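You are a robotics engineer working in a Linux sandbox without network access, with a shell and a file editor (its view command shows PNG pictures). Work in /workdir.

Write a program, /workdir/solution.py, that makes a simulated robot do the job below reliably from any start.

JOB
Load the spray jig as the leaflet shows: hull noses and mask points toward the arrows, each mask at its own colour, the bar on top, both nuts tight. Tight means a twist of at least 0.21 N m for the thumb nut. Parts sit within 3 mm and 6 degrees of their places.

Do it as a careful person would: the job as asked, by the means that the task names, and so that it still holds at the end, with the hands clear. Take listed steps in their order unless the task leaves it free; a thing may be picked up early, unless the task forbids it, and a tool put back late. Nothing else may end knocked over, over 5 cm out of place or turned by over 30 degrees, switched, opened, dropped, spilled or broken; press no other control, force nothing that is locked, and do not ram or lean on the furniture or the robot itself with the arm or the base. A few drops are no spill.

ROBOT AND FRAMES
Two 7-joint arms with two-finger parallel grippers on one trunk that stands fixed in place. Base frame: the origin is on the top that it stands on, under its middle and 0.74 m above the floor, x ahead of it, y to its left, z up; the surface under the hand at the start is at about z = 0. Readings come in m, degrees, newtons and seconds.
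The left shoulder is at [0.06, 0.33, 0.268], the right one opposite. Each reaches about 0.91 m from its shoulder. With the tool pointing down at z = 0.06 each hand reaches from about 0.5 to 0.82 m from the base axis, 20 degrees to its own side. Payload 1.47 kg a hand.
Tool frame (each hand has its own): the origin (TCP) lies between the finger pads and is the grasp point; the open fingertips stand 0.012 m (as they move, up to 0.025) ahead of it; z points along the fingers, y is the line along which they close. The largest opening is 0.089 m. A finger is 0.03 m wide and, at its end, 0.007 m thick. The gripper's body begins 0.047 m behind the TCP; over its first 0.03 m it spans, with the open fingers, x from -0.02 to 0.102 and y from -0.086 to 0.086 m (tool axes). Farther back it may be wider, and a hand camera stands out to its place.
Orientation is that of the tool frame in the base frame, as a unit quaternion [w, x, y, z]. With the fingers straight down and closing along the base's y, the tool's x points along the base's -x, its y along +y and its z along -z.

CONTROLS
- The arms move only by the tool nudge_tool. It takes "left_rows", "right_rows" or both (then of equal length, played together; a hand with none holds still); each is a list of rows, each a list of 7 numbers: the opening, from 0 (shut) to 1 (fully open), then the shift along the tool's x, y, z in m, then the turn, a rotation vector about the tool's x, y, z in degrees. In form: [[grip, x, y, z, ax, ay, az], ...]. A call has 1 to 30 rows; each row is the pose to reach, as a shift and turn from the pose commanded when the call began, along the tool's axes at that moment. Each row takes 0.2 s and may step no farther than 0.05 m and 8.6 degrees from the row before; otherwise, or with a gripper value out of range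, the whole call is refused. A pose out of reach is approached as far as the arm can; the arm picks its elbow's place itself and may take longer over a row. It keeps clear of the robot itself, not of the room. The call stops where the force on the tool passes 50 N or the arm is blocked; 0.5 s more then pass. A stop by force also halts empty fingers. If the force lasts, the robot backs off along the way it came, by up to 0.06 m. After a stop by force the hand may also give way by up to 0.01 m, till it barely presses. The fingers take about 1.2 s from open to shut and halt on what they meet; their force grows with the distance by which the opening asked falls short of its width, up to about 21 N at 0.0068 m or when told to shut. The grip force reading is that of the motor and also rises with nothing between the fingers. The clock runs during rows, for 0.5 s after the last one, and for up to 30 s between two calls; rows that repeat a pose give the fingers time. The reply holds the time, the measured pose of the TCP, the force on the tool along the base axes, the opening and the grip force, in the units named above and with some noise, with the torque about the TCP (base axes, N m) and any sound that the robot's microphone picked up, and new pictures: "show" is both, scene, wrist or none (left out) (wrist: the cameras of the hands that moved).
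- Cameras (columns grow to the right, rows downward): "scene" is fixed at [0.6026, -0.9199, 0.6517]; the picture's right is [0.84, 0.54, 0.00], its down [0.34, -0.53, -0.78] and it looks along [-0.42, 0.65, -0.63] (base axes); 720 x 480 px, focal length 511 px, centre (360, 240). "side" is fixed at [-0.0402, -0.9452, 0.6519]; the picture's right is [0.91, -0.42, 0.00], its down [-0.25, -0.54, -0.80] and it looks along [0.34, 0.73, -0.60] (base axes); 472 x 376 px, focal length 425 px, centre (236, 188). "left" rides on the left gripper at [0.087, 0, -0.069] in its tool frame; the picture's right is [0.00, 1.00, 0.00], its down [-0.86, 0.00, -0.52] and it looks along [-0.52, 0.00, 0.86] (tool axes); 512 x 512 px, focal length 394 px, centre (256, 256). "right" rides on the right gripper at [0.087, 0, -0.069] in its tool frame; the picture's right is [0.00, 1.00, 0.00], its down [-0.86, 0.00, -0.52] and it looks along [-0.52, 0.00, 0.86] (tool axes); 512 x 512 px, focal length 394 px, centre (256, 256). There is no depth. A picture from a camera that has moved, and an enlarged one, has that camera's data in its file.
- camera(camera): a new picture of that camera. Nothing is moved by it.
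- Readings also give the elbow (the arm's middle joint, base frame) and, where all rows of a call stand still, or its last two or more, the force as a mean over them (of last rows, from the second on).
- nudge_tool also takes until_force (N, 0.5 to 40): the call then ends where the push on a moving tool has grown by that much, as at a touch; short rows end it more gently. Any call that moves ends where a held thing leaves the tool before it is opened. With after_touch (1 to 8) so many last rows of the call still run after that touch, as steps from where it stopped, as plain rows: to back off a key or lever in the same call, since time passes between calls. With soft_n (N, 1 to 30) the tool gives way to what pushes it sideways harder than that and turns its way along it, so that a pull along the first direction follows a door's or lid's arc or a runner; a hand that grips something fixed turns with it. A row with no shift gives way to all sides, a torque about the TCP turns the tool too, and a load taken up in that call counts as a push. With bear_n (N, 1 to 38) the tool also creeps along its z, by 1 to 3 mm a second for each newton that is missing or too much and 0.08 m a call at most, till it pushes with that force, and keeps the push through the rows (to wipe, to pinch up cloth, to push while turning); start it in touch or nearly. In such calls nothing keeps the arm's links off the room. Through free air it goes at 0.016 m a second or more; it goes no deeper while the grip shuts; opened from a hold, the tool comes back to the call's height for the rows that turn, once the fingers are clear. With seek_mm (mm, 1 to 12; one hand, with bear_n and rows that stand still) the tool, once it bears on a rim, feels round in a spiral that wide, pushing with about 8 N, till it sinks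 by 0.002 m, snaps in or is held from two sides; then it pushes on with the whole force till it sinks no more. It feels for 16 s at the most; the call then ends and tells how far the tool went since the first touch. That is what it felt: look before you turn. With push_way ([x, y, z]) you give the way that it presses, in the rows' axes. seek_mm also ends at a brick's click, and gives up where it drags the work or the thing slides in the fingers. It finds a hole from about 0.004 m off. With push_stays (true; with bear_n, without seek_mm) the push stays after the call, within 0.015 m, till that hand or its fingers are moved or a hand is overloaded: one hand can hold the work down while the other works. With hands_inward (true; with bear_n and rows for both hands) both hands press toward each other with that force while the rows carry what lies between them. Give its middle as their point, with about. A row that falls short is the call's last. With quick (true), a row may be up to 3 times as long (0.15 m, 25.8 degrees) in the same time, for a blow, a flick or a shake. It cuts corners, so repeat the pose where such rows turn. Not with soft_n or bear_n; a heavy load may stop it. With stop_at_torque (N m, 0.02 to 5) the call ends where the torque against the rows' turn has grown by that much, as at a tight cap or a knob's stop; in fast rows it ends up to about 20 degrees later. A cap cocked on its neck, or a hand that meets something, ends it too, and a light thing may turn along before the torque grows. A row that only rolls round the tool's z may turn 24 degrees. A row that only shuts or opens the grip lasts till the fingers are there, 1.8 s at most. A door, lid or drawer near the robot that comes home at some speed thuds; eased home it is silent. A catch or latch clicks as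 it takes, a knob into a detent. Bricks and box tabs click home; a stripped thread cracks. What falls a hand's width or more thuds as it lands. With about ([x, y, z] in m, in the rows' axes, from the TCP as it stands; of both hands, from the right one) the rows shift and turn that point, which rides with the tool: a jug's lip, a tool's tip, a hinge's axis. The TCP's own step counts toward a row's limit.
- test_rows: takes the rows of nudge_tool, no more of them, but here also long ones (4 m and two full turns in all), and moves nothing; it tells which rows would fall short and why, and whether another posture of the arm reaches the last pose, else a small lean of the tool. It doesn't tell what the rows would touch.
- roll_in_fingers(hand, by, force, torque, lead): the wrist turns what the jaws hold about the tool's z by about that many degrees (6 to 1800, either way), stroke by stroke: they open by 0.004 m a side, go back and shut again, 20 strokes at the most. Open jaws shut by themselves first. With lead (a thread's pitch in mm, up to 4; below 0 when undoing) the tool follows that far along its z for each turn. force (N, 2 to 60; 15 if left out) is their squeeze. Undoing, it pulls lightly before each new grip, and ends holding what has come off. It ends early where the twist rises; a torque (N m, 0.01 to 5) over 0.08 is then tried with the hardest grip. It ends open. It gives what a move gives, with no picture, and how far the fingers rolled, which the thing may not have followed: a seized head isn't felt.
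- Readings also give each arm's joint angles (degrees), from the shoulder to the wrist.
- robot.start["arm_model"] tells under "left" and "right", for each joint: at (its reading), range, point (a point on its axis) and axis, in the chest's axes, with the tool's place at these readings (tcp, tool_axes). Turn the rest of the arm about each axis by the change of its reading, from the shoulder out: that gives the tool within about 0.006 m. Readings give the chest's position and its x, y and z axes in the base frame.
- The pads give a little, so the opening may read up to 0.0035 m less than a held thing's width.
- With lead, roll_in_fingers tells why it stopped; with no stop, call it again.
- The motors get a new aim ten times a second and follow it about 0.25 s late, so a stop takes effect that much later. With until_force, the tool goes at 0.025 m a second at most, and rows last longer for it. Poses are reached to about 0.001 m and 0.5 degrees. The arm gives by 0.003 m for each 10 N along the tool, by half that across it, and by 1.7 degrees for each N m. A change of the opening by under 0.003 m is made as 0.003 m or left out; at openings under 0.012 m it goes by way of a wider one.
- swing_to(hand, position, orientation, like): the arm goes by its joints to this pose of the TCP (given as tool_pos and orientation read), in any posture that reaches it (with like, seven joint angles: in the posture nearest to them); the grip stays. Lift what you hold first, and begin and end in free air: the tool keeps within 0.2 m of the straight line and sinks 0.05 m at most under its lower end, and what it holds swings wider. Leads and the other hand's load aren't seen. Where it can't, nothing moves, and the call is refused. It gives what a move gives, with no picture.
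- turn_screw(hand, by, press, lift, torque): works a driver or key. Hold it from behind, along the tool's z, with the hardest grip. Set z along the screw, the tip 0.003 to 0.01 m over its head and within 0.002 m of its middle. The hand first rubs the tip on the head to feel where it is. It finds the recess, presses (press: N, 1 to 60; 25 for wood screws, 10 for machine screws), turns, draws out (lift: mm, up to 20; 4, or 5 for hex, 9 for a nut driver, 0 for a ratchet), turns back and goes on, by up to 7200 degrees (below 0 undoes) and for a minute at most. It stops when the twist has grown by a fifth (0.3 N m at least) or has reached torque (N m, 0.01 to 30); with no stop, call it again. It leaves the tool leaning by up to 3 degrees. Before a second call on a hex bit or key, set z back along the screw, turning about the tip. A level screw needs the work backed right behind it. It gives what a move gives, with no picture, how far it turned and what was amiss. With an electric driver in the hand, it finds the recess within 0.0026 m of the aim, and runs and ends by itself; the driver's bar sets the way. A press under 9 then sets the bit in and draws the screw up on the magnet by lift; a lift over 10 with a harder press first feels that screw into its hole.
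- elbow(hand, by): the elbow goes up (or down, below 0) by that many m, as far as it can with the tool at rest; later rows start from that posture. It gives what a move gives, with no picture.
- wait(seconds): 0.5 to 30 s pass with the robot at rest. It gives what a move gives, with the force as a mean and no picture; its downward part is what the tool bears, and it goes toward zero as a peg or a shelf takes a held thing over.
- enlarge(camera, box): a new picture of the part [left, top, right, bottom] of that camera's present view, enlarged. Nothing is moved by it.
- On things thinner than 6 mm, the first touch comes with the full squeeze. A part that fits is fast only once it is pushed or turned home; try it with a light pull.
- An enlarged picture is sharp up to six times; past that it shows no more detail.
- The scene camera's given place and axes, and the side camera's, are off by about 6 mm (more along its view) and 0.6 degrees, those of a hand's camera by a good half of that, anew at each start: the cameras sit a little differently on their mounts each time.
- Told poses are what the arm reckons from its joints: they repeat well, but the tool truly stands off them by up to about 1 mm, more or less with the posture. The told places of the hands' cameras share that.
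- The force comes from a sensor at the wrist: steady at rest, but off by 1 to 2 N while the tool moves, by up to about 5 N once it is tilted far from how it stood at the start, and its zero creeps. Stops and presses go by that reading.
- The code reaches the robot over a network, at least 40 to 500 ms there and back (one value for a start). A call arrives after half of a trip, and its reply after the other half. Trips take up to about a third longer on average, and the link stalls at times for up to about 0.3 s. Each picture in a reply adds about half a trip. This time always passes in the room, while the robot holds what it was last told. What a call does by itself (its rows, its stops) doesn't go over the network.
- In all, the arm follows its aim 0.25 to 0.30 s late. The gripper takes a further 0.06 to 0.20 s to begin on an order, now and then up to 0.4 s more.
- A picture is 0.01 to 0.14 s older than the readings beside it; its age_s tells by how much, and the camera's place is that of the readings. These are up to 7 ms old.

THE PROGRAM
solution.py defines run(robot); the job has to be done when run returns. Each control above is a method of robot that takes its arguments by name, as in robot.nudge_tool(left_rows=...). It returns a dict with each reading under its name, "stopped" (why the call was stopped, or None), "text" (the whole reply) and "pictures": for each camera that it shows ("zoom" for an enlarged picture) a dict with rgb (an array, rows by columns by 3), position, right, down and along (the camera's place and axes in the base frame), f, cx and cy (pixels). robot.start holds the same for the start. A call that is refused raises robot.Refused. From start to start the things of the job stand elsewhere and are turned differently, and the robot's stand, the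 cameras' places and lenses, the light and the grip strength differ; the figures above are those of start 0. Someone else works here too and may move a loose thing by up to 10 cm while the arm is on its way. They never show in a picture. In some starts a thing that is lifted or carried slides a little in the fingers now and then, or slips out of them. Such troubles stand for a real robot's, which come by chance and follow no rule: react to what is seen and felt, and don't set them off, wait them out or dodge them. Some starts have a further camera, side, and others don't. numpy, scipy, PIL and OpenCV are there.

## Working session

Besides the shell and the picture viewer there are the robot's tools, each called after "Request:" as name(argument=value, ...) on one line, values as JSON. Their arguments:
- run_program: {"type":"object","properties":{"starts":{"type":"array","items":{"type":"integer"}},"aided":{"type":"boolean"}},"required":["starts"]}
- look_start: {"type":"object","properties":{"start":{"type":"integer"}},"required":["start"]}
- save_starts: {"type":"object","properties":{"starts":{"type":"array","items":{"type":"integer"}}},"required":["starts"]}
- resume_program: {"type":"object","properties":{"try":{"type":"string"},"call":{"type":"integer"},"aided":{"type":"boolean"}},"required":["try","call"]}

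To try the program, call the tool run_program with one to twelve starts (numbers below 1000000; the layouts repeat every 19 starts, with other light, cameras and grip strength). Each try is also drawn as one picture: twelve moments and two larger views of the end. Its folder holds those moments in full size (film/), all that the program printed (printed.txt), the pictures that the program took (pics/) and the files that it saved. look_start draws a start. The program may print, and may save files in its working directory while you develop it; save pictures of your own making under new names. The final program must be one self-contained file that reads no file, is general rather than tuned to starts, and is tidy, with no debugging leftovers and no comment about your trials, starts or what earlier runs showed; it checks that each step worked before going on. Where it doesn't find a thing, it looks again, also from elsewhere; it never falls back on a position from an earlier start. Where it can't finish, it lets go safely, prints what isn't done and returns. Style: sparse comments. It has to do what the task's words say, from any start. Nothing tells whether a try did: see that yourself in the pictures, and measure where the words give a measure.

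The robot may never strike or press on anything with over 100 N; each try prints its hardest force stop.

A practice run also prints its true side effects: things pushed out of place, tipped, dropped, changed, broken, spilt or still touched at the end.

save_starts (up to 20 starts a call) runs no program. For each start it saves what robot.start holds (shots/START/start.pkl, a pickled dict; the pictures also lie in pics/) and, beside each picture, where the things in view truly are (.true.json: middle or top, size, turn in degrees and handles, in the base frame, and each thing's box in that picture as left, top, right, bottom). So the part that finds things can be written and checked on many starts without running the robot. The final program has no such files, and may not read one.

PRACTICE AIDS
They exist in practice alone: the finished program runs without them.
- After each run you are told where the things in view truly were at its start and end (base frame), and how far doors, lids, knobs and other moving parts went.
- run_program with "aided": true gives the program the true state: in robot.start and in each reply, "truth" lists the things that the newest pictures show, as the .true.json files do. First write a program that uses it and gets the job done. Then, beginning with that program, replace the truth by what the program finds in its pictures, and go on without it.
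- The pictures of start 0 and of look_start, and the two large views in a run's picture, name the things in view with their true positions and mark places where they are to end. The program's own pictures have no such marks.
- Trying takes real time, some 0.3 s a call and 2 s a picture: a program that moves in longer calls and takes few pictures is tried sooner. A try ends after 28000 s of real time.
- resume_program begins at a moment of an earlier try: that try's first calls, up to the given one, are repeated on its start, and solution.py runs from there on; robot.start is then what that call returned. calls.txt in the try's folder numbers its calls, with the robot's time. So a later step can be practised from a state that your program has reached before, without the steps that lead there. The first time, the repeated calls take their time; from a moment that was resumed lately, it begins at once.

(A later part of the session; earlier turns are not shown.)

View /workdir/runs/069_start232/film.png

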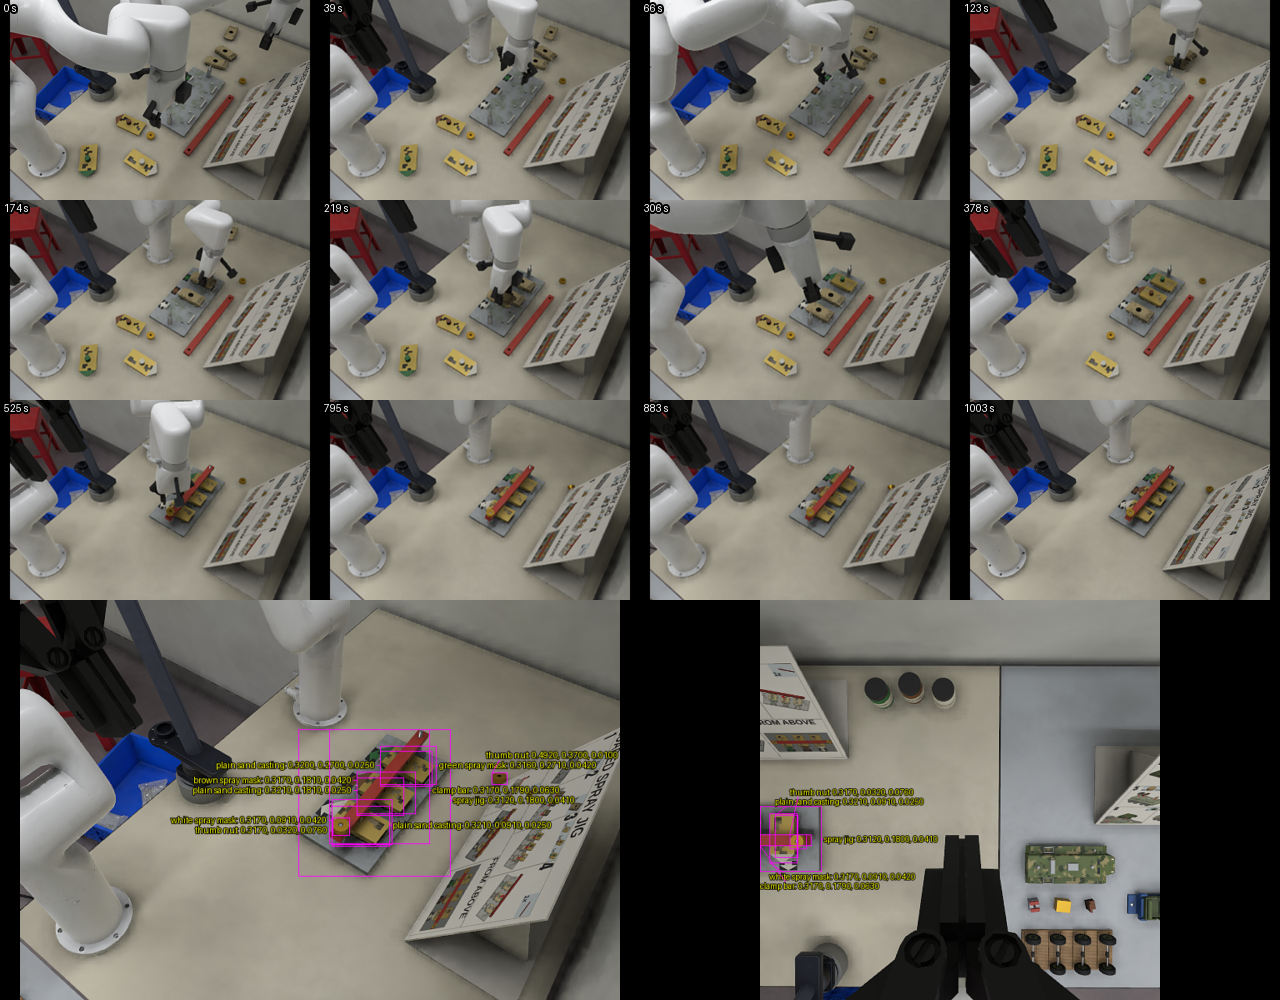

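```bash
cd /workdir && cat src/40_job.py
```

```text
# ---------------------------------------------------------------- the job

HOVER, NEAR = 0.105, 0.04
PLATE, MASK_FLOOR, BAR_FLOOR, BAR_TOP, NUT_REST = 0.014, 0.0275, 0.0565, 0.0685, 0.076
PITCH = 1.25
TWISTS, LAST_TWIST = (0.3, 0.3, 0.27, 0.25, 0.235), 0.42
NUDGES = ((0, 0, -4), (0, 0, 4), (-3, 0, 0), (3, 0, 0), (-12, 0, 0), (12, 0, 0), (-20, 0, 180))
TURNS = [(0, 0, yaw) for yaw in range(20, 360, 20)]
PINCH = frame((0, 0, 0.018))
MEETINGS, BACK = ((0.3, 0, 0.27), (0.35, 0, 0.27), (0.35, 0, 0.45)), frame((0, 0, -0.08))


@dataclass
class Plan:
    """A way to move a part: the postures are those over it, after the lift, and over its goal."""
    cost: float
    hand: str
    grip: np.ndarray
    goal: int
    over: np.ndarray
    lifted: np.ndarray
    arrived: np.ndarray


def hover_over(goal, part):
    return raised(goal, max(HOVER - goal[2, 3], part.handling.depth + 0.035))


def descent(goal, part, grip):
    return between(hover_over(goal, part) @ grip, goal @ grip, 0.035, first=True)


def approach(part, grip):
    """Tool frames for the first look at a part, for the last look, and for taking it."""
    low, last = part.pose @ grip, part.pose @ frame((0, 0, NEAR)) @ grip
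    aside = frame(part.handling.peek * low[:3, 0] * (1, 1, 0))
    return aside @ raised(last, HOVER - NEAR), last, low


def squeeze(opening, frames, boxes):
    """The cost of taking the hand through frames among low things."""
    shape = hand_balls(opening)
    return float(crowding(box_gap(np.stack([carry_balls(f, shape) for f in frames]), boxes).min()))


def looking_down(x, y, z, yaws):
    return [fingers_down(x, y, z, yaw) @ inv(MOUNT) for yaw in yaws]


def distinct(plans, count):
    """The cheapest plans that differ from each other."""
    kept = []
    for plan in sorted(plans, key=lambda p: p.cost):
        unlike = (np.abs(np.r_[plan.lifted - k.lifted, plan.arrived - k.arrived]).max() > 25 * DEG for k in kept)
        if len(kept) < count and plan.cost < np.inf and all(unlike):
            kept.append(plan)
    return kept


class Job:
    def __init__(self, robot):
        self.room = Room()
        self.rig = Rig(robot, self.room)
        self.eyes = {hand: Eye() for hand in HANDS}
        self.hulls = [Part(*HULL_LIES) for _ in NESTS]
        self.masks = {colour: Part(*lies) for colour, lies in MASK_LIES.items()}
        self.bar = Part(*BAR_LIES)
        self.nuts = [Part(*NUT_LIES) for _ in range(2)]
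        self.parts = [self.bar, *self.masks.values(), *self.hulls, *self.nuts]
        self.jig, self.jig_lost = None, False
        self.nest_of = {}
        self.tried, self.tight = [], []
        self.held = None

    def do(self):
        views = self.persist(self.survey)
        for hand in HANDS:
            self.persist(self.calibrate, hand)
        self.room.survey(views)
        self.take_stock(views)
        for parts in (self.hulls, list(self.masks.values()), [self.bar]):
            for _ in parts:
                self.persist(self.load, parts)
        for _ in self.nuts:
            self.persist(self.fasten)

    def persist(self, step, *args, attempts=20):
        for attempt in range(attempts):
            try:
                return step(*args, attempt=attempt)
            except Trouble as trouble:
                print(f"{step.__name__}: {trouble}")
                self.let_go()
        raise Trouble(f"{step.__name__} failed {attempts} times")

    def seats(self, part):
        """Where in the jig a part may go."""
        def at(parts, y):
            return [p.seat for p in parts if p.seat is not None and abs(p.seat[1, 3] - y * MM) < 0.02]

        if part.kind is HULL:
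            return [flat(0, y * MM, 0, PLATE) for y in NESTS if not at(self.hulls, y)]
        if part.kind is BAR:
            return [flat(0, 0, yaw * DEG, BAR_FLOOR) for yaw in (-90, 90)]
        if part.kind is NUT:
            return [flat(0, y * MM, yaw * DEG, NUT_REST) for y in (-STUD, STUD) if not at(self.nuts, y)
                    for yaw in (0, 90, 180, 270)]
        hull, = at(self.hulls, self.nest_of[part.kind.name])
        return [flat(0.6 * hull[0, 3], hull[1, 3], 0, MASK_FLOOR)]

    def undone(self):
        return ([f"{part.kind.name} not in place" for part in self.parts if part.seat is None]
                + ["nut not tight" for nut in self.nuts if nut.seat is not None and nut not in self.tight])

    # ------------------------------------------------------------ looking

    def look(self, hand):
        picture = self.rig.picture(hand)
        return View(self.eyes[hand], picture, self.rig.tool(hand)[:3, 3], self.rig.width(hand))

    def withdraw(self):
        for hand in sorted(HANDS, key=lambda hand: -abs(self.rig.tool(hand)[1, 3])):
            self.rig.park(hand)

    def overview(self):
        """Pictures from high above, with the jaws open and shut so as to see past them."""
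        self.withdraw()
        views = []
        for hand in HANDS:
            for opening in (FULL_OPENING, 0.0):
                self.rig.jaws(hand, opening)
                views.append(self.look(hand))
        return views

    def vantages(self):
        """Closer views over the whole table, one after the other."""
        low, high = self.room.bounds(0.0)
        for y in np.linspace(high[1] - 0.12, low[1] + 0.12, 5):
            hand = HANDS[bool(y < 0)]
            self.rig.park(other_hand(hand))
            for x in (0.18, high[0] - 0.14):
                try:
                    self.rig.jaws(hand, FULL_OPENING)
                    self.rig.reach(hand, looking_down(x, y, 0.5, np.arange(0, 360, 30) * DEG))
                except Trouble:
                    continue
                yield [self.look(hand)]

    def survey(self, attempt):
        views = self.overview()
        self.room.survey(views)
        self.find_jig(views, 0.65)
        return views

    def find_jig(self, overview, needed, turns=None):
        for views in chain([overview], self.vantages()):
            views = [view.without(self.room.screen()) for view in views]
            score, place = search(views, JIG, *self.room.bounds(), turns=turns)[0]
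            if score > needed:
                self.jig_lost = False
                return self.set_jig(place)
        raise Trouble("the jig isn't in sight")

    def set_jig(self, place):
        self.jig = flat(*place[:2, 3], yaw_of(place), place[2, 3])
        for part in self.parts:
            if part.seat is not None:
                part.pose = self.jig @ part.seat

    def take_stock(self, views, heights=(0.0,), last_resort=False):
        """Finds the parts whose poses aren't known; as a last resort also fallen or half hidden ones."""
        views = [view.without(self.room.screen(0.02)) for view in views]
        for part in self.parts:
            if part.pose is None:
                found = [(score, lie, pose) for lie in (part.lies if last_resort else part.lies[:1])
                         for score, pose in self.spot(part, lie.kind, views, *self.room.bounds(), heights)
                         if last_resort or score > 0.86 or not lie.kind.round]
                _, part.lie, part.pose = max(found, key=lambda one: one[0], default=(0, part.lies[0], None))

    def others(self, part=None):
        return [other for other in self.parts if other is not part and other.pose is not None]

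    def ground(self, pose):
        """The height of what is under a place: the table or the jig's plate."""
        return PLATE * (box_gap(np.r_[pose[:2, 3], 0.01, 0][None, None], [box(self.jig, JIG.corners)])[0] < 0)

    def spot(self, part, kind, views, low, high, heights):
        """Scores and likely poses of a part, the best first; other parts that could pass for it are left out."""
        alike = [other.outline() for other in self.others(part) if other.kind.colour == kind.colour]
        views = [view.without(alike) for view in views]
        found = sorted((one for z in heights for one in search(views, kind, low, high, z, 2)), key=lambda one: -one[0])
        return [(score, pose) for score, pose in found
                if score > 0.62 and self.room.open_at(pose[:3, 3]) and pose[2, 3] >= self.ground(pose)]

    def find(self, parts):
        """Looks for the parts over the whole table, then from elsewhere."""
        for part in self.parts:
            if part.seat is None:
                part.pose = None
        overview = self.overview()
        if self.jig_lost:
            self.find_jig(overview, 0.45, yaw_of(self.jig) + np.array([-0.7, 0.7]))
        taken = []
        for views in chain([overview], self.vantages()):
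            self.take_stock(views)
            self.take_stock(views, (PLATE, 0.04))
            if all(part.pose is not None for part in parts):
                return
            taken += views
        self.take_stock(taken, (0.0, PLATE), last_resort=True)

    def calibrate(self, hand, attempt):
        """Looks at the empty jig from several sides, to learn the camera's mount and the nests' colours."""
        if attempt:
            self.find_jig(self.overview(), 0.65)
        self.rig.park(other_hand(hand))
        self.rig.jaws(hand, FULL_OPENING)
        views, places = [], []
        first = yaw_of(self.rig.tool(hand)) + attempt * 25 * DEG
        for turn, z in ((-100, 0.2), (-20, 0.14), (20, 0.21), (100, 0.16), (180, 0.19)):
            yaws = first + (turn + np.array([0, -20, 20])) * DEG
            try:
                self.rig.reach(hand, [fingers_down(*self.jig[:2, 3], z, yaw) @ flat(-0.01, 0) for yaw in yaws])
            except Trouble:
                continue
            views.append(self.look(hand))
            middle, yaw = self.jig[:2, 3], yaw_of(self.jig)
            places.append(search(views[-1:], JIG, middle - 0.022, middle + 0.022, turns=(yaw - 0.08, yaw + 0.08))[0][1])
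        if len(views) < 3:
            raise Trouble(f"the {hand} hand can't get over the jig")
        self.set_jig(calibrate(views, JIG, places))
        arrows = np.stack([carry(self.jig, grid((62, 66, 70, 74), (y - 4, y, y + 4), 14.2)) for y in NESTS])
        for colour, mask in MASKS.items():
            match = np.multiply(*mosaic(views, [view.likeness(colour, 1.5) for view in views], arrows))
            self.nest_of[mask.name] = NESTS[match.mean(1).argmax()]
        if len(set(self.nest_of.values())) < len(NESTS):
            raise Trouble("the arrows' colours are unclear")

    def see_jig(self, view):
        view = view.without([part.outline() for part in self.others()])
        seen = fit(view, JIG.edges, self.jig, leeway(1.2, 0.5, 0.1, 0.5), 0.0025)
        if seen.support < 0.7:
            nudges = ((0, 0, 0), (4, 0, 0), (-4, 0, 0), (0, 4, 0), (0, -4, 0), (0, 0, 1), (0, 0, -1))
            guesses = [self.jig @ flat(x * MM, y * MM, yaw * DEG) for x, y, yaw in nudges]
            loose = best_fit(view, JIG.edges, guesses, leeway(5, 0.5, 0.1, 3), 0.006)
            seen = loose if loose.support > seen.support + 0.08 else seen
        if seen.support < 0.4:
            self.jig_lost = True
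            raise Trouble("the jig isn't where it was")
        self.set_jig(seen.pose)

    def see_stud(self, view, seat):
        guess = self.jig @ flat(*seat[:2, 3])
        guesses = [guess @ flat(x * MM, y * MM) for x in (0, -3, 3) for y in (0, -4, 4, -8, 8)]
        seen = best_fit(view, STUD_TIP, guesses, leeway(1.2, 0.2, 0.05, 0.01), 0.0025)
        if seen.support < 0.5:
            raise Trouble("the stud isn't seen")
        self.set_jig(frame((seen.pose - guess)[:3, 3]) @ self.jig)

    def see_as(self, view, part, kind, up=0.5, tilt=0.3):
        """Fits a kind of thing, on the table or the plate, near where a part was last seen."""
        near = part.pose[:2, 3]
        nudges = circle(2.5, 6, 0) / MM if kind.round else TURNS if kind is NUT_ON_RIM else NUDGES
        guesses = [place @ flat(x * MM, y * MM, yaw * DEG)
                   for _, place in self.spot(part, kind, [view], near - 0.13, near + 0.13, [self.ground(part.pose)])[:1]
                   for x, y, yaw in ((0, 0, 0), *nudges)]
        return best_fit(view, kind.edges, guesses, kind.leeway(3, up, tilt, 4))

    def see_loose(self, view, part):
        """Measures a part near where it was last seen: lying flat on some side, or else leaning on something."""
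        fits = {lie: self.see_as(view, part, lie.kind) for lie in part.lies}
        likeliest = max(fits, key=lambda lie: fits[lie].support)
        if fits[likeliest].support > 0.65:
            part.lie = likeliest
        last, kind, seen = part.pose, part.kind, fits[part.lie]
        if seen.support < 0.78:
            places = self.spot(part, kind, [view], last[:2, 3] - 0.13, last[:2, 3] + 0.13, np.arange(6) * PLATE)[:3]
            guesses = [last] + [place @ small(np.r_[0, 0, 0, tilt, 0] * 10 * DEG) for _, place in places
                                for tilt in ((0, 0), (1, 0), (-1, 0), (0, 1), (0, -1))]
            loose = best_fit(view, kind.edges, guesses, kind.leeway(4, 6, 8, 5), 0.005)
            seen = loose if loose.support > seen.support + 0.1 else seen
        if seen.support < 0.65 and part in self.nuts:
            part.lie, kind = part.lies[-1], NUT_ON_RIM
            seen = self.see_as(view, part, kind, 3, 12)
        if seen.support < (0.65 if part in self.nuts else 0.5):
            part.pose = None
            raise Trouble(f"the {kind.name} isn't where it was")
        part.pose = toward(view, seen.pose, max(0, -carry(seen.pose, kind.corners)[:, 2].min()))
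        turn = yaw_of(inv(part.pose) @ last)
        part.pose = part.pose @ flat(0, 0, round(turn / kind.period) * kind.period)

    def see_held(self, view, part):
        """Measures how a part sits in the fingers; it can sag and swivel between them."""
        pinch = part.grip @ PINCH
        edges, guess = placed(inv(pinch), part.kind.edges), view.tool @ PINCH
        swivel = 0.01 if part.kind.round else 3 if part.handling is BY_KNOB else 0.6
        freedom = np.r_[0.6 * MM, 0.6 * MM, 2 * MM, np.array([0.6, 2, swivel]) * DEG]
        guesses = [guess @ small((0, 0, sag * MM, 0, tilt * DEG, 0)) for sag in (0, 3, 6, -3) for tilt in (0, -4, 4)]
        seen = best_fit(view, edges, guesses, freedom, 0.003)
        if seen.support < 0.65:
            loose = best_fit(view, edges, guesses, freedom * (8, 2, 3, 3, 5, 3), 0.007)
            seen = loose if loose.support > seen.support + 0.1 else seen
        if seen.support < 0.5:
            raise Trouble(f"the {part.kind.name} has shifted in the fingers")
        part.pose = seen.pose @ inv(pinch)
        part.grip = inv(part.pose) @ view.tool

    # ------------------------------------------------------------ planning

    def clutter(self, part):
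        """Boxes round the low things that the fingers must miss when they take a part."""
        return ([box(self.jig, corners) for corners in FIXTURES]
                + [box(other.pose, other.kind.corners) for other in self.others(part)])

    def laden(self, hand, part, grip):
        return self.rig.space(hand, np.vstack([hand_balls(part.handling.width), part.balls(grip)]), True)
< truncated lines 318-445 >
...art.lie is not lie or abs(tilt_of(part.pose) - tilt_of(pose)) > 4 * DEG
        if tipped or distance > 0.012 or angle > 12 * DEG:
            self.tried.pop()
            raise Trouble(f"the {part.kind.name} lies otherwise than planned for")

    def drag(self, part):
        """Presses on a part that the fingers can't get round, and slides it to where there is more room."""
        rig, clutter, balls = self.rig, self.clutter(part), part.balls(inv(part.pose))
        shifts = circle(45, 24, 0)
        gaps = np.array([box_gap(balls + share * np.c_[shifts, np.zeros(24)][:, None], clutter + self.room.tall())
                         for share in (0, 0.25, 0.5, 0.75, 1)])
        scrape = np.maximum(0, np.minimum(gaps[0], 0) - gaps.min(0))
        remoteness = np.linalg.norm(part.pose[:3, 3] + shifts - (0.35, 0, 0), axis=1)
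        shift = frame(shifts[np.argmax(np.minimum(gaps[-1], 0.03) - 5 * scrape - 0.1 * remoteness)])

        def way(grip):
            press = fingers_down(*carry(part.pose, (0, 0, part.kind.edges[0][..., 2].max())), 0) @ inv(grip)
            return [raised(press, 0.08), raised(press, 0.02), press, shift @ press, raised(shift @ press, 0.08)]

        def price(grip):
            return squeeze(0, way(grip), clutter) + abs(grip[0, 3]) / 0.01

        grips = [flat(x * MM, 0, yaw * DEG, tip_reach(0)) for x in (0, -11, 11) for yaw in range(0, 360, 30)]
        plan = self.stand(part, grips, way, price)
        self.go_over(part, plan)
        self.confirm(plan.hand, part)
        rig.jaws(plan.hand, 0.0)
        above, near, press, _, _ = way(plan.grip)
        rig.glide(plan.hand, above, near)
        if abs(rig.feel(plan.hand, raised(press, -0.006), 4) - 0.006) > 0.005:
            raise Trouble(f"the fingers didn't meet the {part.kind.name}")
        rig.play(plan.hand, between(rig.aim[plan.hand], shift @ rig.aim[plan.hand], 0.003), bear_n=5)
        part.pose = shift @ part.pose

    def topple(self, nut):
        """Pushes a nut that stands or leans on its rim along its axis, toward its boss if there is room."""
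        rig, clutter = self.rig, self.clutter(nut)

        def way(grip):
            hub = nut.pose @ frame((0, 0, 0.015))
            foot = flat(*hub[:2, 3], yaw_of(hub), self.ground(hub))
            start, end = foot @ grip, foot @ flat(0, -1.7 * grip[1, 3]) @ grip
            return [raised(start, 0.07), start, end, raised(end, 0.07)]

        def price(grip):
            landing = carry_balls(nut.pose, np.array([(0, -grip[1, 3], 0.012, 0.011)]))
            return (squeeze(0, way(grip), clutter) + 4 * (box_gap(landing[None], clutter)[0] < 0)
                    + 2 * (grip[1, 3] > 0) + abs(grip[0, 3]) / 0.01)

        grips = [flat(0, y * MM, z=tip_reach(0)) @ grip_at(x, 20, yaw)
                 for y in (-24, 24) for x in (0, -12, 12) for yaw in (0, 180)]
        plan = self.stand(nut, grips, way, price)
        self.go_over(nut, plan)
        self.see_loose(self.look(plan.hand), nut)
        self.tried.pop()
        if nut.kind is NUT_ON_RIM:
            plan = self.stand(nut, grips, way, price)
            self.go_over(nut, plan)
            rig.jaws(plan.hand, 0.0)
            above, start, end, _ = way(plan.grip)
            rig.glide(plan.hand, above, raised(start, 0.02))
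            for target in (start, end):
                rig.feel(plan.hand, target, 5)
            nut.lie, nut.pose = nut.lies[0], flat(*end[:2, 3], z=self.ground(end))

    def take(self, part, plan):
        rig, hand, name = self.rig, plan.hand, part.kind.name
        self.go_over(part, plan)
        self.confirm(hand, part)
        _, last, low = approach(part, plan.grip)
        rig.glide(hand, raised(last, HOVER - NEAR), last)
        view = self.look(hand)
        if fit(view, part.kind.edges, part.pose, leeway(0.8, 0.5, 0.3, 0.8), 0.002).support < 0.5:
            self.see_loose(view, part)
            raise Trouble(f"the {name} has been moved")
        rig.settle(hand, last)
        if rig.feel(hand, low, 5) > 2 * MM:
            raise Trouble(f"the fingers didn't get down to the {name}")
        rig.settle(hand, low, 0.8 * MM)
        if abs(rig.jaws(hand, 0.0) - part.handling.width) > 2.5 * MM:
            rig.jaws(hand, part.handling.opening)
            raise Trouble(f"the grip on the {name} is wrong")
        part.grip, self.held = plan.grip, (hand, part, part.pose)
        rig.glide(hand, last, raised(last, HOVER - NEAR))
        if not self.holds(hand, part):
            raise Trouble(f"the {name} has slipped")
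        if not part.fallen:
            self.see_held(self.look(hand), part)

    def convey(self, hand, part, goals):
        """Carries a part till it hovers over the first of the goals that can be reached, and tells which."""
        here = self.rig.joints(hand)[None]
        for goal in goals:
            plans = self.options(hand, part, part.grip, [goal], here, here, np.zeros(1))
            plan = self.feasible(part, plans, 12, 0) or self.feasible(part, plans, 6, 300)
            if plan:
                self.rig.travel(hand, plan.arrived, part.balls(part.grip))
                return goal
        raise Trouble(f"no way to carry the {part.kind.name}")

    def insert(self, hand, part, seat):
        """Aims by the pictures and lowers the part by touch, till it goes all the way down."""
        rig, how = self.rig, part.handling
        for x, y in how.trials:
            rig.glide(hand, hover_over(self.jig @ seat, part) @ part.grip)
            view = self.look(hand)
            self.see_held(view, part)
            self.see_jig(view)
            if part.kind is NUT:
                self.see_stud(view, seat)
            goal = self.jig @ seat @ flat(x * MM, y * MM)
            above = raised(goal, how.depth + 0.01)
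            rig.glide(hand, above @ part.grip)
            self.see_held(self.look(hand), part)
            rig.settle(hand, above @ part.grip, 0.4 * MM, 0.2 * DEG)
            height = rig.feel(hand, raised(goal, -0.004) @ part.grip, 5, 0.0025) - 0.004
            if how.seek and 0.002 < height < how.depth + 0.002 and self.holds(hand, part):
                height = rig.feel(hand, raised(goal, -0.005) @ part.grip, 9, 0.0015) - 0.005
                if height > 0.002 and self.holds(hand, part):
                    height -= rig.seek(hand, how.seek)
            if height < 0.003 or not self.holds(hand, part):
                part.pose, self.held = self.jig @ seat, None
                rig.jaws(hand, how.release)
                return
            print(f"the {part.kind.name} stopped {height / MM:.0f} mm above its place")
            rig.glide(hand, raised(rig.tool(hand), 0.012))
        raise Trouble(f"the {part.kind.name} doesn't go in")

    def holds(self, hand, part):
        """Judged by the width at which the jaws halt, since their force may dip while a part slides."""
        return abs(self.rig.jaws(hand, 0.0) - part.handling.width) < 0.004

    def check_seat(self, hand, part, seat):
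        if part.kind is NUT:
            # A nut catches in the thread at once; it is checked when it is tightened.
            part.seat = seat.copy()
            return
        self.rig.glide(hand, raised(self.rig.tool(hand), 0.085))
        view = self.look(hand)
        self.see_jig(view)
        seen = fit(view, part.kind.edges, self.jig @ seat, part.kind.leeway(1.5, 1.5, 1, 2))
        part.pose, off = seen.pose, six_of(inv(self.jig @ seat) @ seen.pose)
        if (seen.support < 0.55 or np.hypot(*off[:2]) > 2.2 * MM or off[2] > 2.5 * MM
                or np.hypot(*off[3:5]) > 3 * DEG or abs(off[5]) > 4 * DEG):
            raise Trouble(f"the {part.kind.name} doesn't sit right")
        part.seat = seat @ flat(*off[:2]) if part.kind is HULL else seat.copy()

    def let_go(self):
        """Puts down what is still held, at the worst right where it is, and lifts the hands clear."""
        for attempt in range(4):
            try:
                if self.held:
                    hand, part, place = self.held
                    pose = self.rig.tool(hand) @ inv(part.grip)
                    self.put_down(hand, part, place if attempt < 2 else flat(*pose[:2, 3], yaw_of(pose)))
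                for hand in HANDS:
                    self.rig.rise(hand)
                return
            except Trouble as trouble:
                print(f"letting go: {trouble}")

    def put_down(self, hand, part, place):
        rig = self.rig
        if rig.jaws(hand, 0.0) < 2 * MM:
            part.pose = self.held = None
            return
        bottom = carry(rig.tool(hand) @ inv(part.grip), part.kind.corners)[:, 2].min()
        if np.linalg.norm((rig.tool(hand) @ inv(part.grip) - place)[:2, 3]) > 0.03:
            rig.glide(hand, raised(rig.tool(hand), max(0, HOVER - bottom)))
            place = self.convey(hand, part, [place, *self.clearings(part)])
        above = hover_over(place, part) @ part.grip
        if rig.tool(hand)[2, 3] > above[2, 3] - 0.01:
            rig.glide(hand, above)
        rig.feel(hand, raised(place, -0.006) @ part.grip, 4, 0.003)
        rig.jaws(hand, part.handling.opening)
        part.pose, self.held = place, None

    def meeting(self, giver, part, catch):
        """The posture in which one hand offers a part so that the other can get at it, low down if possible."""
        rig, taker, choices = self.rig, other_hand(giver), [(np.inf, None)]
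        side = rig.arms[giver].shoulder * (0, 1, 0)
        facing = Rotation.align_vectors([unit(side)], [unit((catch - part.grip)[:3, 2])])[0].as_matrix()
        for point, spin in product(MEETINGS, np.arange(0, 360, 30) * DEG):
            place = frame(point, ry(spin) @ facing)
            q, _, strain = self.laden(giver, part, part.grip).stands([place @ part.grip])
            _, _, catching = rig.space(taker, None, True).stands([place @ catch @ BACK, place @ catch])
            choices += zip(strain + rig.effort(giver, q) + catching.min(initial=np.inf) + 20 * point[2], q)
        q = min(choices, key=lambda choice: choice[0])[1]
        if q is None:
            raise Trouble(f"the hands can't pass the {part.kind.name}")
        return q

    def turn_over(self, part):
        """Takes up a part that lies the wrong way, if it can, and passes it to the other hand the right way up."""
        rig, lie, place = self.rig, part.lie, [*self.clearings(part), part.pose][0]
        plan = self.plan(part, [part.pose])
        if plan is None:
            return False
        self.take(part, plan)
        giver, taker, how = plan.hand, other_hand(plan.hand), part.lies[0].handling
        shape, holding = hand_balls(how.opening), inv(lie.upright) @ part.grip
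        grip = max(lie.catches, key=lambda grip: ball_gap(carry_balls(holding, shape), carry_balls(grip, shape)))
        rig.travel(giver, self.meeting(giver, part, lie.upright @ grip), part.balls(part.grip))
        catch = rig.tool(giver) @ inv(holding) @ grip
        rig.jaws(taker, how.opening)
        rig.reach(taker, [catch @ BACK])
        rig.settle(taker, catch @ frame((0, 0, -0.025)))
        rig.feel(taker, catch, 4)
        passed = abs(rig.jaws(taker, 0.0) - how.width) < 0.003 and apart(rig.tool(taker), catch)[0] < 0.006
        leaving = giver if passed else taker
        rig.jaws(leaving, (part.handling if passed else how).opening)
        if passed:
            part.lie, part.pose, part.grip = part.lies[0], catch @ inv(grip), grip
            self.held = (taker, part, place)
        rig.glide(leaving, rig.tool(leaving) @ BACK)
        rig.park(leaving)
        return True

    # ------------------------------------------------------------ the nuts

    def see_nut(self, hand, nut):
        """Measures how high a nut stands on its stud."""
        view = self.look(hand)
        self.see_jig(view)
        guesses = [frame(self.jig[:3, :3] @ nudge) @ nut.pose for nudge in grid((0, -4, 4), (0, -5, 5), 0, -4, 4)]
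        seen = best_fit(view, NUT.edges, guesses, leeway(0.7, 3, 0.3, 0.01), 0.003)
        if seen.support < 0.6:
            self.see_stud(view, nut.seat)
            nut.pose = nut.seat = None
            raise Trouble("the nut isn't on its stud")
        height = seen.pose[2, 3]
        nut.seat[2, 3] = np.clip(height - self.jig[2, 3], BAR_TOP, NUT_REST + 0.002)
        self.set_jig(frame((seen.pose - nut.pose)[:3, 3] * (1, 1, 0)) @ self.jig)
        return height - self.jig[2, 3]

    def fasten(self, attempt):
        """Puts one more nut on its stud, unless one is waiting there, and tightens it."""
        waiting = [nut for nut in self.nuts if nut.seat is not None and nut not in self.tight]
        self.tighten(waiting[0] if waiting else self.load(self.nuts, attempt))

    def tighten(self, nut):
        rig = self.rig
        if self.jig_lost:
            self.find([])

        def way(grip):
            low = frame(nut.pose[:3, 3]) @ grip
            turned = [low @ flat(0, 0, turn) for turn in np.r_[30:91:30, 60:-91:-30] * DEG]
            return [raised(low, 0.07), raised(low, 0.03), low, *turned]

        plan = self.stand(nut, [grip_at(0, 27.1, yaw) for yaw in range(0, 360, 45)], way, lambda grip: 0)
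        self.go_over(nut, plan)
        hand = plan.hand
        height = self.see_nut(hand, nut)

        def hold():
            return flat(*nut.pose[:2, 3], z=max(height, BAR_TOP)) @ plan.grip

        rig.glide(hand, raised(hold(), 0.02))
        if rig.feel(hand, hold(), 5) > 2 * MM:
            raise Trouble("the fingers didn't get down to the nut")
        twists, tight = list(TWISTS), False
        while twists and not tight:
            rig.settle(hand, hold(), 0.4 * MM)
            reply = rig.roll(hand, 540, PITCH, twists.pop(0) if height < BAR_TOP - MM else twists[0])
            height -= max(reply.get("fingers rolled", 0), 90) / 360 * PITCH * MM
            tight = "torque asked" in (reply["stopped"] or "")
            if reply["stopped"] and not tight:
                break
            rig.turn_back(hand, hold())
        if tight:
            # A last pull, at which the fingers slip round the nut.
            rig.settle(hand, hold(), 0.4 * MM)
            rig.roll(hand, 120, PITCH, LAST_TWIST)
        rig.glide(hand, raised(rig.tool(hand), 0.07))
        nut.seat[2, 3] = max(height, BAR_TOP)
        if self.see_nut(hand, nut) > BAR_TOP + 2 * MM:
            raise Trouble("the nut hasn't gone down")
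        if not tight:
            raise Trouble("the nut's twist stayed too low")
        self.tight.append(nut)


def run(robot):
    job = Job(robot)
    try:
        job.do()
    except (Trouble, ValueError) as trouble:
        print(f"Giving up: {trouble}")
    job.let_go()
    try:
        job.withdraw()
    except Trouble as trouble:
        print(f"The hands stay just above the work: {trouble}")
    print("Not done: " + ", ".join(job.undone()) if job.undone() else "The jig is loaded and both nuts are tight.")
```

```bash
cd /workdir && cat src/00_head.py src/28_room.py src/30_rig.py; cat x_resume.py; cat x1.py
```

```text
"""Loads the spray jig: three hulls, three masks, the clamp bar and two thumb nuts."""
from copy import copy
from dataclasses import dataclass
from itertools import chain, product

import cv2
import numpy as np
from scipy.optimize import least_squares
from scipy.spatial.transform import Rotation

MM = 0.001
DEG = np.pi / 180
HANDS = ("left", "right")


class Trouble(Exception):
    """A step did not work; the caller may try it again another way."""


class Halt(Trouble):
    """The robot stopped a move by itself."""


# ---------------------------------------------------------------- frames

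def turn_about(axis, angle):
    c, s = np.cos(angle), np.sin(angle)
    i, j = (axis + 1) % 3, (axis + 2) % 3
    m = np.zeros(np.shape(angle) + (3, 3))
    m[..., axis, axis] = 1
    m[..., i, i], m[..., i, j], m[..., j, i], m[..., j, j] = c, -s, s, c
    return m


def ry(angle):
    return turn_about(1, angle)


def rz(angle):
    return turn_about(2, angle)


def frame(place=(0, 0, 0), axes=None):
    m = np.eye(4)
    m[:3, 3] = place
    if axes is not None:
        m[:3, :3] = axes
    return m


def flat(x, y, yaw=0.0, z=0.0):
    return frame((x, y, z), rz(yaw))


def small(six):
    return frame(six[:3], Rotation.from_rotvec(six[3:]).as_matrix())


def six_of(m):
    return np.r_[m[:3, 3], Rotation.from_matrix(m[:3, :3]).as_rotvec()]


def inv(m):
    return frame(-m[:3, :3].T @ m[:3, 3], m[:3, :3].T)


def carry(m, points):
    return np.asarray(points) @ m[:3, :3].T + m[:3, 3]


def carry_balls(m, balls):
    return np.c_[carry(m, balls[:, :3]), balls[:, 3]]


def raised(m, dz):
    return frame((0, 0, dz)) @ m


def yaw_of(m):
    return np.arctan2(m[1, 0], m[0, 0])


def tilt_of(m):
    return np.arccos(np.clip(m[2, 2], -1, 1))


def unit(v):
    return v / np.maximum(np.linalg.norm(v, axis=-1, keepdims=True), 1e-12)


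def apart(a, b):
    """Distance and angle between two frames."""
    d = six_of(inv(a) @ b)
    return np.linalg.norm(d[:3]), np.linalg.norm(d[3:])


def fingers_down(x, y, z, yaw):
    """Tool frame with its x, the camera's side, toward yaw."""
    return frame((x, y, z), rz(yaw) @ np.diag([1.0, -1.0, -1.0]))


def other_hand(hand):
    return HANDS[hand == "left"]


# ---------------------------------------------------------------- the room

def box(place, corners):
    low, high = corners.min(0), corners.max(0)
    return place @ frame((low + high) / 2), (high - low) / 2


class Room:
    """The table's edges and the tall things on it. Until it is surveyed, all but its near part is barred."""

    def __init__(self):
        self.back, self.left, self.right = 0.64, 0.485, -0.6
        self.leaflet = None
        self.jars = []

    def survey(self, views):
        score, place = search(views, LEAFLET, (0.3, -0.4), (0.7, 0.4), turns=(-0.5, 0.5))[0]
        if score < 0.5:
            raise Trouble("the leaflet isn't in sight")
        view = max(views, key=lambda v: v.shown.mean() - abs(v.camera[1, 3] - place[1, 3]))
        self.leaflet = fit(view, LEAFLET.edges, place, leeway(6, 0.1, 0.01, 2), 0.012).pose
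        views = [view.without(self.screen()) for view in views]
        run, along = np.arange(0.3, 0.95, 2 * MM), np.arange(0.1, 0.6, 0.005)
        self.left, self.right = table_edge(views, 1, run + 0.1, along), table_edge(views, 1, -run - 0.1, along)
        self.back = table_edge(views, 0, run + 0.28, np.arange(-0.8, self.left - 0.02, 0.005))
        self.jars = [place for score, place in search(views, JAR, *self.bounds(0.15), count=5) if score > 0.5]

    def screen(self, margin=0.0):
        """The leaflet's outline, less a margin at its foot."""
        return [carry(self.leaflet, np.maximum(LEAFLET.corners, (margin, -1, 0)))]

    def open_at(self, point):
        """Whether a loose thing could lie there."""
        low, high = self.bounds()
        x, y, _ = carry(inv(self.leaflet), point)
        return np.all(low < point[:2]) and np.all(point[:2] < high) and not (0.01 < x < 0.19 and abs(y) < 0.21)

    def bounds(self, near=-0.04):
        return np.array([near, self.right]), np.array([self.back, self.left])

    def tall(self):
        far = np.array([2, 2, 2.0])
        boxes = [(flat(self.back + 2, 0), far), (flat(0, self.left + 2), far),
                 (flat(0, self.right - 2.15), far * (1, 1, 0.14))]
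        if self.leaflet is None:
            return boxes + [(flat(2.42, 0), far * (1, 1, 0.135))]
        card = self.leaflet @ frame(axes=ry(LEAN))
        return boxes + [box(card, grid((-6, 10), (-216, 216), 0, 312)),
                        box(self.leaflet, grid((100, 193), (-150, 150), 0, 150)),
                        *(box(jar, JAR.corners) for jar in self.jars)]

# ---------------------------------------------------------------- moving the robot

PARK = np.radians([0, -25, 0, 75, 0, 100, 0])
CLEAR, FLOOR = 0.098, 0.088
LEVEL = 20 * DEG
TRAVEL = np.array([1, 1, 1, 1, 1, 1, 0.4])


def between(a, b, step, turn=8 * DEG, first=False):
    """Frames along the straight way from a to b."""
    d = six_of(inv(a) @ b)
    n = int(max(1, np.ceil(np.linalg.norm(d[:3]) / step), np.ceil(np.linalg.norm(d[3:]) / turn)))
    return [a @ small(d * i / n) for i in range(0 if first else 1, n + 1)]


class Rig:
    """The robot, with moves that are planned clear of the room."""

    def __init__(self, robot, room):
        self.robot, self.room, self.state = robot, room, robot.start
        self.arms = {hand: Arm(robot.start, hand) for hand in HANDS}
        self.aim = {hand: self.tool(hand) for hand in HANDS}
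        self.grip = dict.fromkeys(HANDS, 1.0)
        self.rng = np.random.default_rng(0)

    def call(self, name, **args):
        try:
            reply = getattr(self.robot, name)(**args)
        except self.robot.Refused as refusal:
            raise Trouble(f"{name} was refused: {refusal}") from None
        if "left_tool_pos" in reply:
            self.state = reply
        return reply

    def tool(self, hand):
        w, x, y, z = self.state[f"{hand}_orientation"]
        return frame(self.state[f"{hand}_tool_pos"], Rotation.from_quat([x, y, z, w]).as_matrix())

    def joints(self, hand):
        return np.radians(self.state[f"{hand}_joint angles"])

    def width(self, hand):
        return self.state[f"{hand}_width"]

    def picture(self, hand):
        reply = self.call("nudge_tool", **{f"{hand}_rows": [[self.grip[hand], 0, 0, 0, 0, 0, 0]]}, show="wrist")
        return reply["pictures"][hand]

    def space(self, hand, shape=None, other_parked=False):
        other = other_hand(hand)
        balls = self.arms[other].balls(PARK if other_parked else self.joints(other), hand_balls(FULL_OPENING))
        return Space(self.arms[hand], self.room.tall(), np.vstack([TRUNK, np.concatenate(balls, 1)[0]]),
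                     np.vstack([arm.column for arm in self.arms.values()]),
                     hand_balls(self.width(hand)) if shape is None else shape)

    def play(self, hand, frames, **guard):
        """Goes through frames in one call; tells why it was stopped, if it was."""
        steps = [six_of(inv(self.aim[hand]) @ f) for f in frames]
        rows = [[self.grip[hand], *map(float, d[:3]), *map(float, d[3:] / DEG)] for d in steps]
        stopped = self.call("nudge_tool", **{f"{hand}_rows": rows}, **guard)["stopped"]
        # The commanded pose isn't told, so it is tracked and drawn toward the measured one.
        miss = six_of(inv(frames[-1]) @ self.tool(hand))
        share = 1.0 if stopped or "bear_n" in guard or np.linalg.norm(miss[:3]) > 3 * MM else 0.4
        self.aim[hand] = frames[-1] @ small(share * miss)
        return stopped

    def glide(self, hand, *targets, step=0.03, hold=1):
        """Moves through free air along straight lines."""
        frames = [self.aim[hand]]
        for target in targets:
            frames += between(frames[-1], target, step)
        frames = frames[1:] + [targets[-1]] * hold
        for part in np.array_split(np.array(frames), int(np.ceil(len(frames) / 20))):
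            stopped = self.play(hand, part)
            distance, angle = apart(self.tool(hand), part[-1])
            if stopped or distance > 8 * MM or angle > 4 * DEG:
                raise Trouble(stopped or f"the {hand} hand fell short")

    def settle(self, hand, target, distance=0.6 * MM, angle=0.4 * DEG):
        for _ in range(5):
            self.glide(hand, target)
            if np.all(np.less(apart(self.tool(hand), target), (distance, angle))):
                return

    def feel(self, hand, target, force, step=0.005):
        """Creeps toward target till the tool meets something; tells how far short it stopped."""
        frames = between(self.aim[hand], target, max(step, apart(self.aim[hand], target)[0] / 28))
        self.play(hand, frames, until_force=force)
        return self.tool(hand)[2, 3] - target[2, 3]

    def seek(self, hand, width):
        """Bears down and feels round for a hole; tells how far the tool sank."""
        before = self.tool(hand)[2, 3]
        self.play(hand, [self.aim[hand]] * 3, bear_n=8, seek_mm=width)
        return before - self.tool(hand)[2, 3]

    def jaws(self, hand, opening):
        self.grip[hand] = float(np.clip(opening / FULL_OPENING, 0, 1))
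        if abs(self.width(hand) - opening) > MM:
            self.call("nudge_tool", **{f"{hand}_rows": [[self.grip[hand], 0, 0, 0, 0, 0, 0]]})
        return self.width(hand)

    def roll(self, hand, degrees, pitch, twist):
        reply = self.call("roll_in_fingers", hand=hand, by=degrees, lead=pitch, torque=twist, force=30)
        self.aim[hand], self.grip[hand] = self.tool(hand), self.width(hand) / FULL_OPENING
        return reply

    def turn_back(self, hand, target):
        """Rolls the open hand to a frame on its own axis, the way that unwinds the wrist."""
        angle = yaw_of(inv(self.aim[hand]) @ target)
        wrist = self.joints(hand)[6]
        angle = min((angle, angle - np.sign(angle) * 2 * np.pi), key=lambda a: abs(wrist + a * self.arms[hand].sense))
        self.glide(hand, self.aim[hand] @ flat(0, 0, angle / 2), target)

    def swing(self, hand, q):
        target = self.arms[hand].tool(q)
        x, y, z, w = map(float, Rotation.from_matrix(target[:3, :3]).as_quat())
        reply = self.call("swing_to", hand=hand, position=target[:3, 3].tolist(), orientation=[w, x, y, z],
                          like=np.degrees(q).tolist())
        self.aim[hand] = self.tool(hand)
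        if reply["stopped"]:
            raise Halt(reply["stopped"])

    def rise(self, hand):
        """Draws the hand straight up till it is above everything low."""
        balls = carry_balls(self.tool(hand), hand_balls(self.width(hand)))
        lack = CLEAR + 0.006 - (balls[:, 2] - balls[:, 3]).min()
        if lack > 0.004:
            self.glide(hand, raised(self.tool(hand), lack), hold=0)

    def travel(self, hand, goal, load=None, any_posture=False):
        """Takes the hand to a posture; a load, given as balls, is kept level."""
        if load is None:
            self.rise(hand)
        shape = hand_balls(self.width(hand)) if load is None else np.vstack([hand_balls(self.width(hand)), load])
        reason = f"no free way for the {hand} arm"
        for attempt in range(5):
            there = np.all(np.less(apart(self.tool(hand), self.arms[hand].tool(goal)), (4 * MM, 2 * DEG)))
            if there and (any_posture or np.abs(goal - self.joints(hand)).max() < 3 * DEG):
                return
            path = self.space(hand, shape).route(self.joints(hand), goal, FLOOR, self.rng,
                                                 np.pi if load is None else LEVEL, direct=attempt == 0)
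            if path is None:
                continue
            try:
                for a, b in zip(path, path[1:]):
                    for q in self.stages(hand, a, b):
                        self.swing(hand, q)
                        if np.abs(q - self.joints(hand)).max() > 25 * DEG:
                            raise Trouble(f"the {hand} arm took another posture")
                return
            except Halt:
                raise
            except Trouble as trouble:
                reason = str(trouble)
        raise Trouble(reason)

    def stages(self, hand, a, b):
        """Splits a straight joint move into swings that keep the tool near a straight line."""
        way = self.arms[hand].chain(np.linspace(a, b, 9))[0][-1]
        bulge = np.linalg.norm(way - np.linspace(way[0], way[-1], 9), axis=1).max()
        if np.abs(b - a).max() < 100 * DEG and bulge < 0.12 and way[:, 2].min() > way[[0, -1], 2].min() - 0.03:
            return [b]
        return self.stages(hand, a, (a + b) / 2) + self.stages(hand, (a + b) / 2, b)

    def park(self, hand):
        self.travel(hand, PARK, any_posture=True)

    def effort(self, hand, q):
        return 0.3 * np.abs(q - self.joints(hand)) @ TRAVEL

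    def reach(self, hand, targets):
        """Takes the empty hand to whichever of the tool frames is easiest."""
        q = np.vstack([self.arms[hand].postures(target, 15 * DEG) for target in targets])
        cost = self.space(hand).strain(q) + self.effort(hand, q)
        if not np.isfinite(cost).any():
            raise Trouble(f"the {hand} hand can't get there")
        self.travel(hand, q[cost.argmin()], any_posture=True)



# ---- resume from the pickles of an earlier run
import glob as _glob
def restore(robot, run, k):
    base = '/workdir/runs/%s/' % run
    D = [pickle.load(open(f, 'rb')) for f in sorted(_glob.glob(base + 'v*.pkl'))[:k]]
    first = pickle.load(open('/workdir/shots/0/start.pkl', 'rb'))
    class P:
        Refused = robot.Refused
        start = first
        def __getattr__(s, n): return getattr(robot, n)
    job = Job(P()); job.rig.state = robot.start
    job.rig.aim = {h: job.rig.tool(h) for h in HANDS}
    job.rig.grip = {h: 0.0 if robot.start[h + '_grasp_force'] > 6 else min(1, job.rig.width(h) / FULL_OPENING) for h in HANDS}
    for d in [pickle.load(open(f, 'rb')) for f in sorted(_glob.glob(base + 'v*.pkl'))[::3]]: job.eyes[d['hand']].error, job.eyes[d['hand']].cast = d['error'], d['cast']
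    job.room.survey([View(job.eyes[d['hand']], d['pic'], d['state'][d['hand'] + '_tool_pos'], d['state'][d['hand'] + '_width']) for d in D[:4]])
    job.jig = D[-1]['jig']
    for p, (n, pose, grip, seat) in zip(job.parts, D[-1]['parts']): p.pose, p.grip, p.seat = pose, grip, seat
    job.nest_of = {m.name: y for m, y in zip(MASKS.values(), (90, 0, -90))}
    return job

def pic_view(job, path, opening):
    import json
    from PIL import Image
    pic = json.load(open(path[:-4] + '.json')); pic['rgb'] = np.array(Image.open(path).convert('RGB'))
    hand = path[:-4].rsplit('_', 1)[1]
    cam = frame(pic['position'], Rotation.from_matrix(np.array([pic['right'], pic['down'], pic['along']]).T).as_matrix())
    return View(job.eyes[hand], pic, (cam @ inv(MOUNT))[:3, 3], opening)
def restore_pics(robot, run, live=True):
    """a job with all but the nuts in place, from the pictures of a final build's run"""
    first = pickle.load(open('/workdir/shots/0/start.pkl', 'rb'))
    class P:
        Refused = robot.Refused if live else Exception
        start = first
        def __getattr__(s, n): return getattr(robot, n)
    job = Job(P())
    if live:
        job.rig.state = robot.start
        job.rig.aim = {h: job.rig.tool(h) for h in HANDS}
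        job.rig.grip = {h: min(1, job.rig.width(h) / FULL_OPENING) for h in HANDS}
    F = [f for f in sorted(_glob.glob('/workdir/runs/%s/pics/*.png' % run)) if not f.rsplit('/', 1)[1].startswith('000')]
    over = [pic_view(job, f, o) for f, o in zip(F[:4], (FULL_OPENING, 0, FULL_OPENING, 0))]
    job.room.survey(over); job.set_jig(search([v.without(job.room.screen()) for v in over], JIG, *job.room.bounds())[0][1])
    for hand in HANDS:
        views = [pic_view(job, f, FULL_OPENING) for f in F[4:14] if f.endswith(hand + '.png')][:5]
        m, yaw = job.jig[:2, 3], yaw_of(job.jig)
        job.set_jig(calibrate(views, JIG, [search([v], JIG, m - .022, m + .022, turns=(yaw - .08, yaw + .08))[0][1] for v in views]))
    job.room.survey(over)
    for h, m, y in zip(job.hulls, job.masks.values(), NESTS): h.seat, m.seat = flat(0, y * MM, 0, PLATE), flat(0, y * MM, 0, MASK_FLOOR)
    job.bar.seat = flat(0, 0, np.pi / 2, BAR_FLOOR); job.set_jig(job.jig)
    return job
def run(robot):
    job = restore_pics(robot, '059_start219')
    job.nuts[1].seat = flat(0, .148, 0, BAR_TOP); job.set_jig(job.jig); job.tight = [job.nuts[1]]
    stage_lean(job, .007, True)
    try: job.persist(job.load, job.nuts, attempts=20)
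    except Trouble as t: print(t)
    job.let_go(); job.withdraw(); print(job.undone())
```

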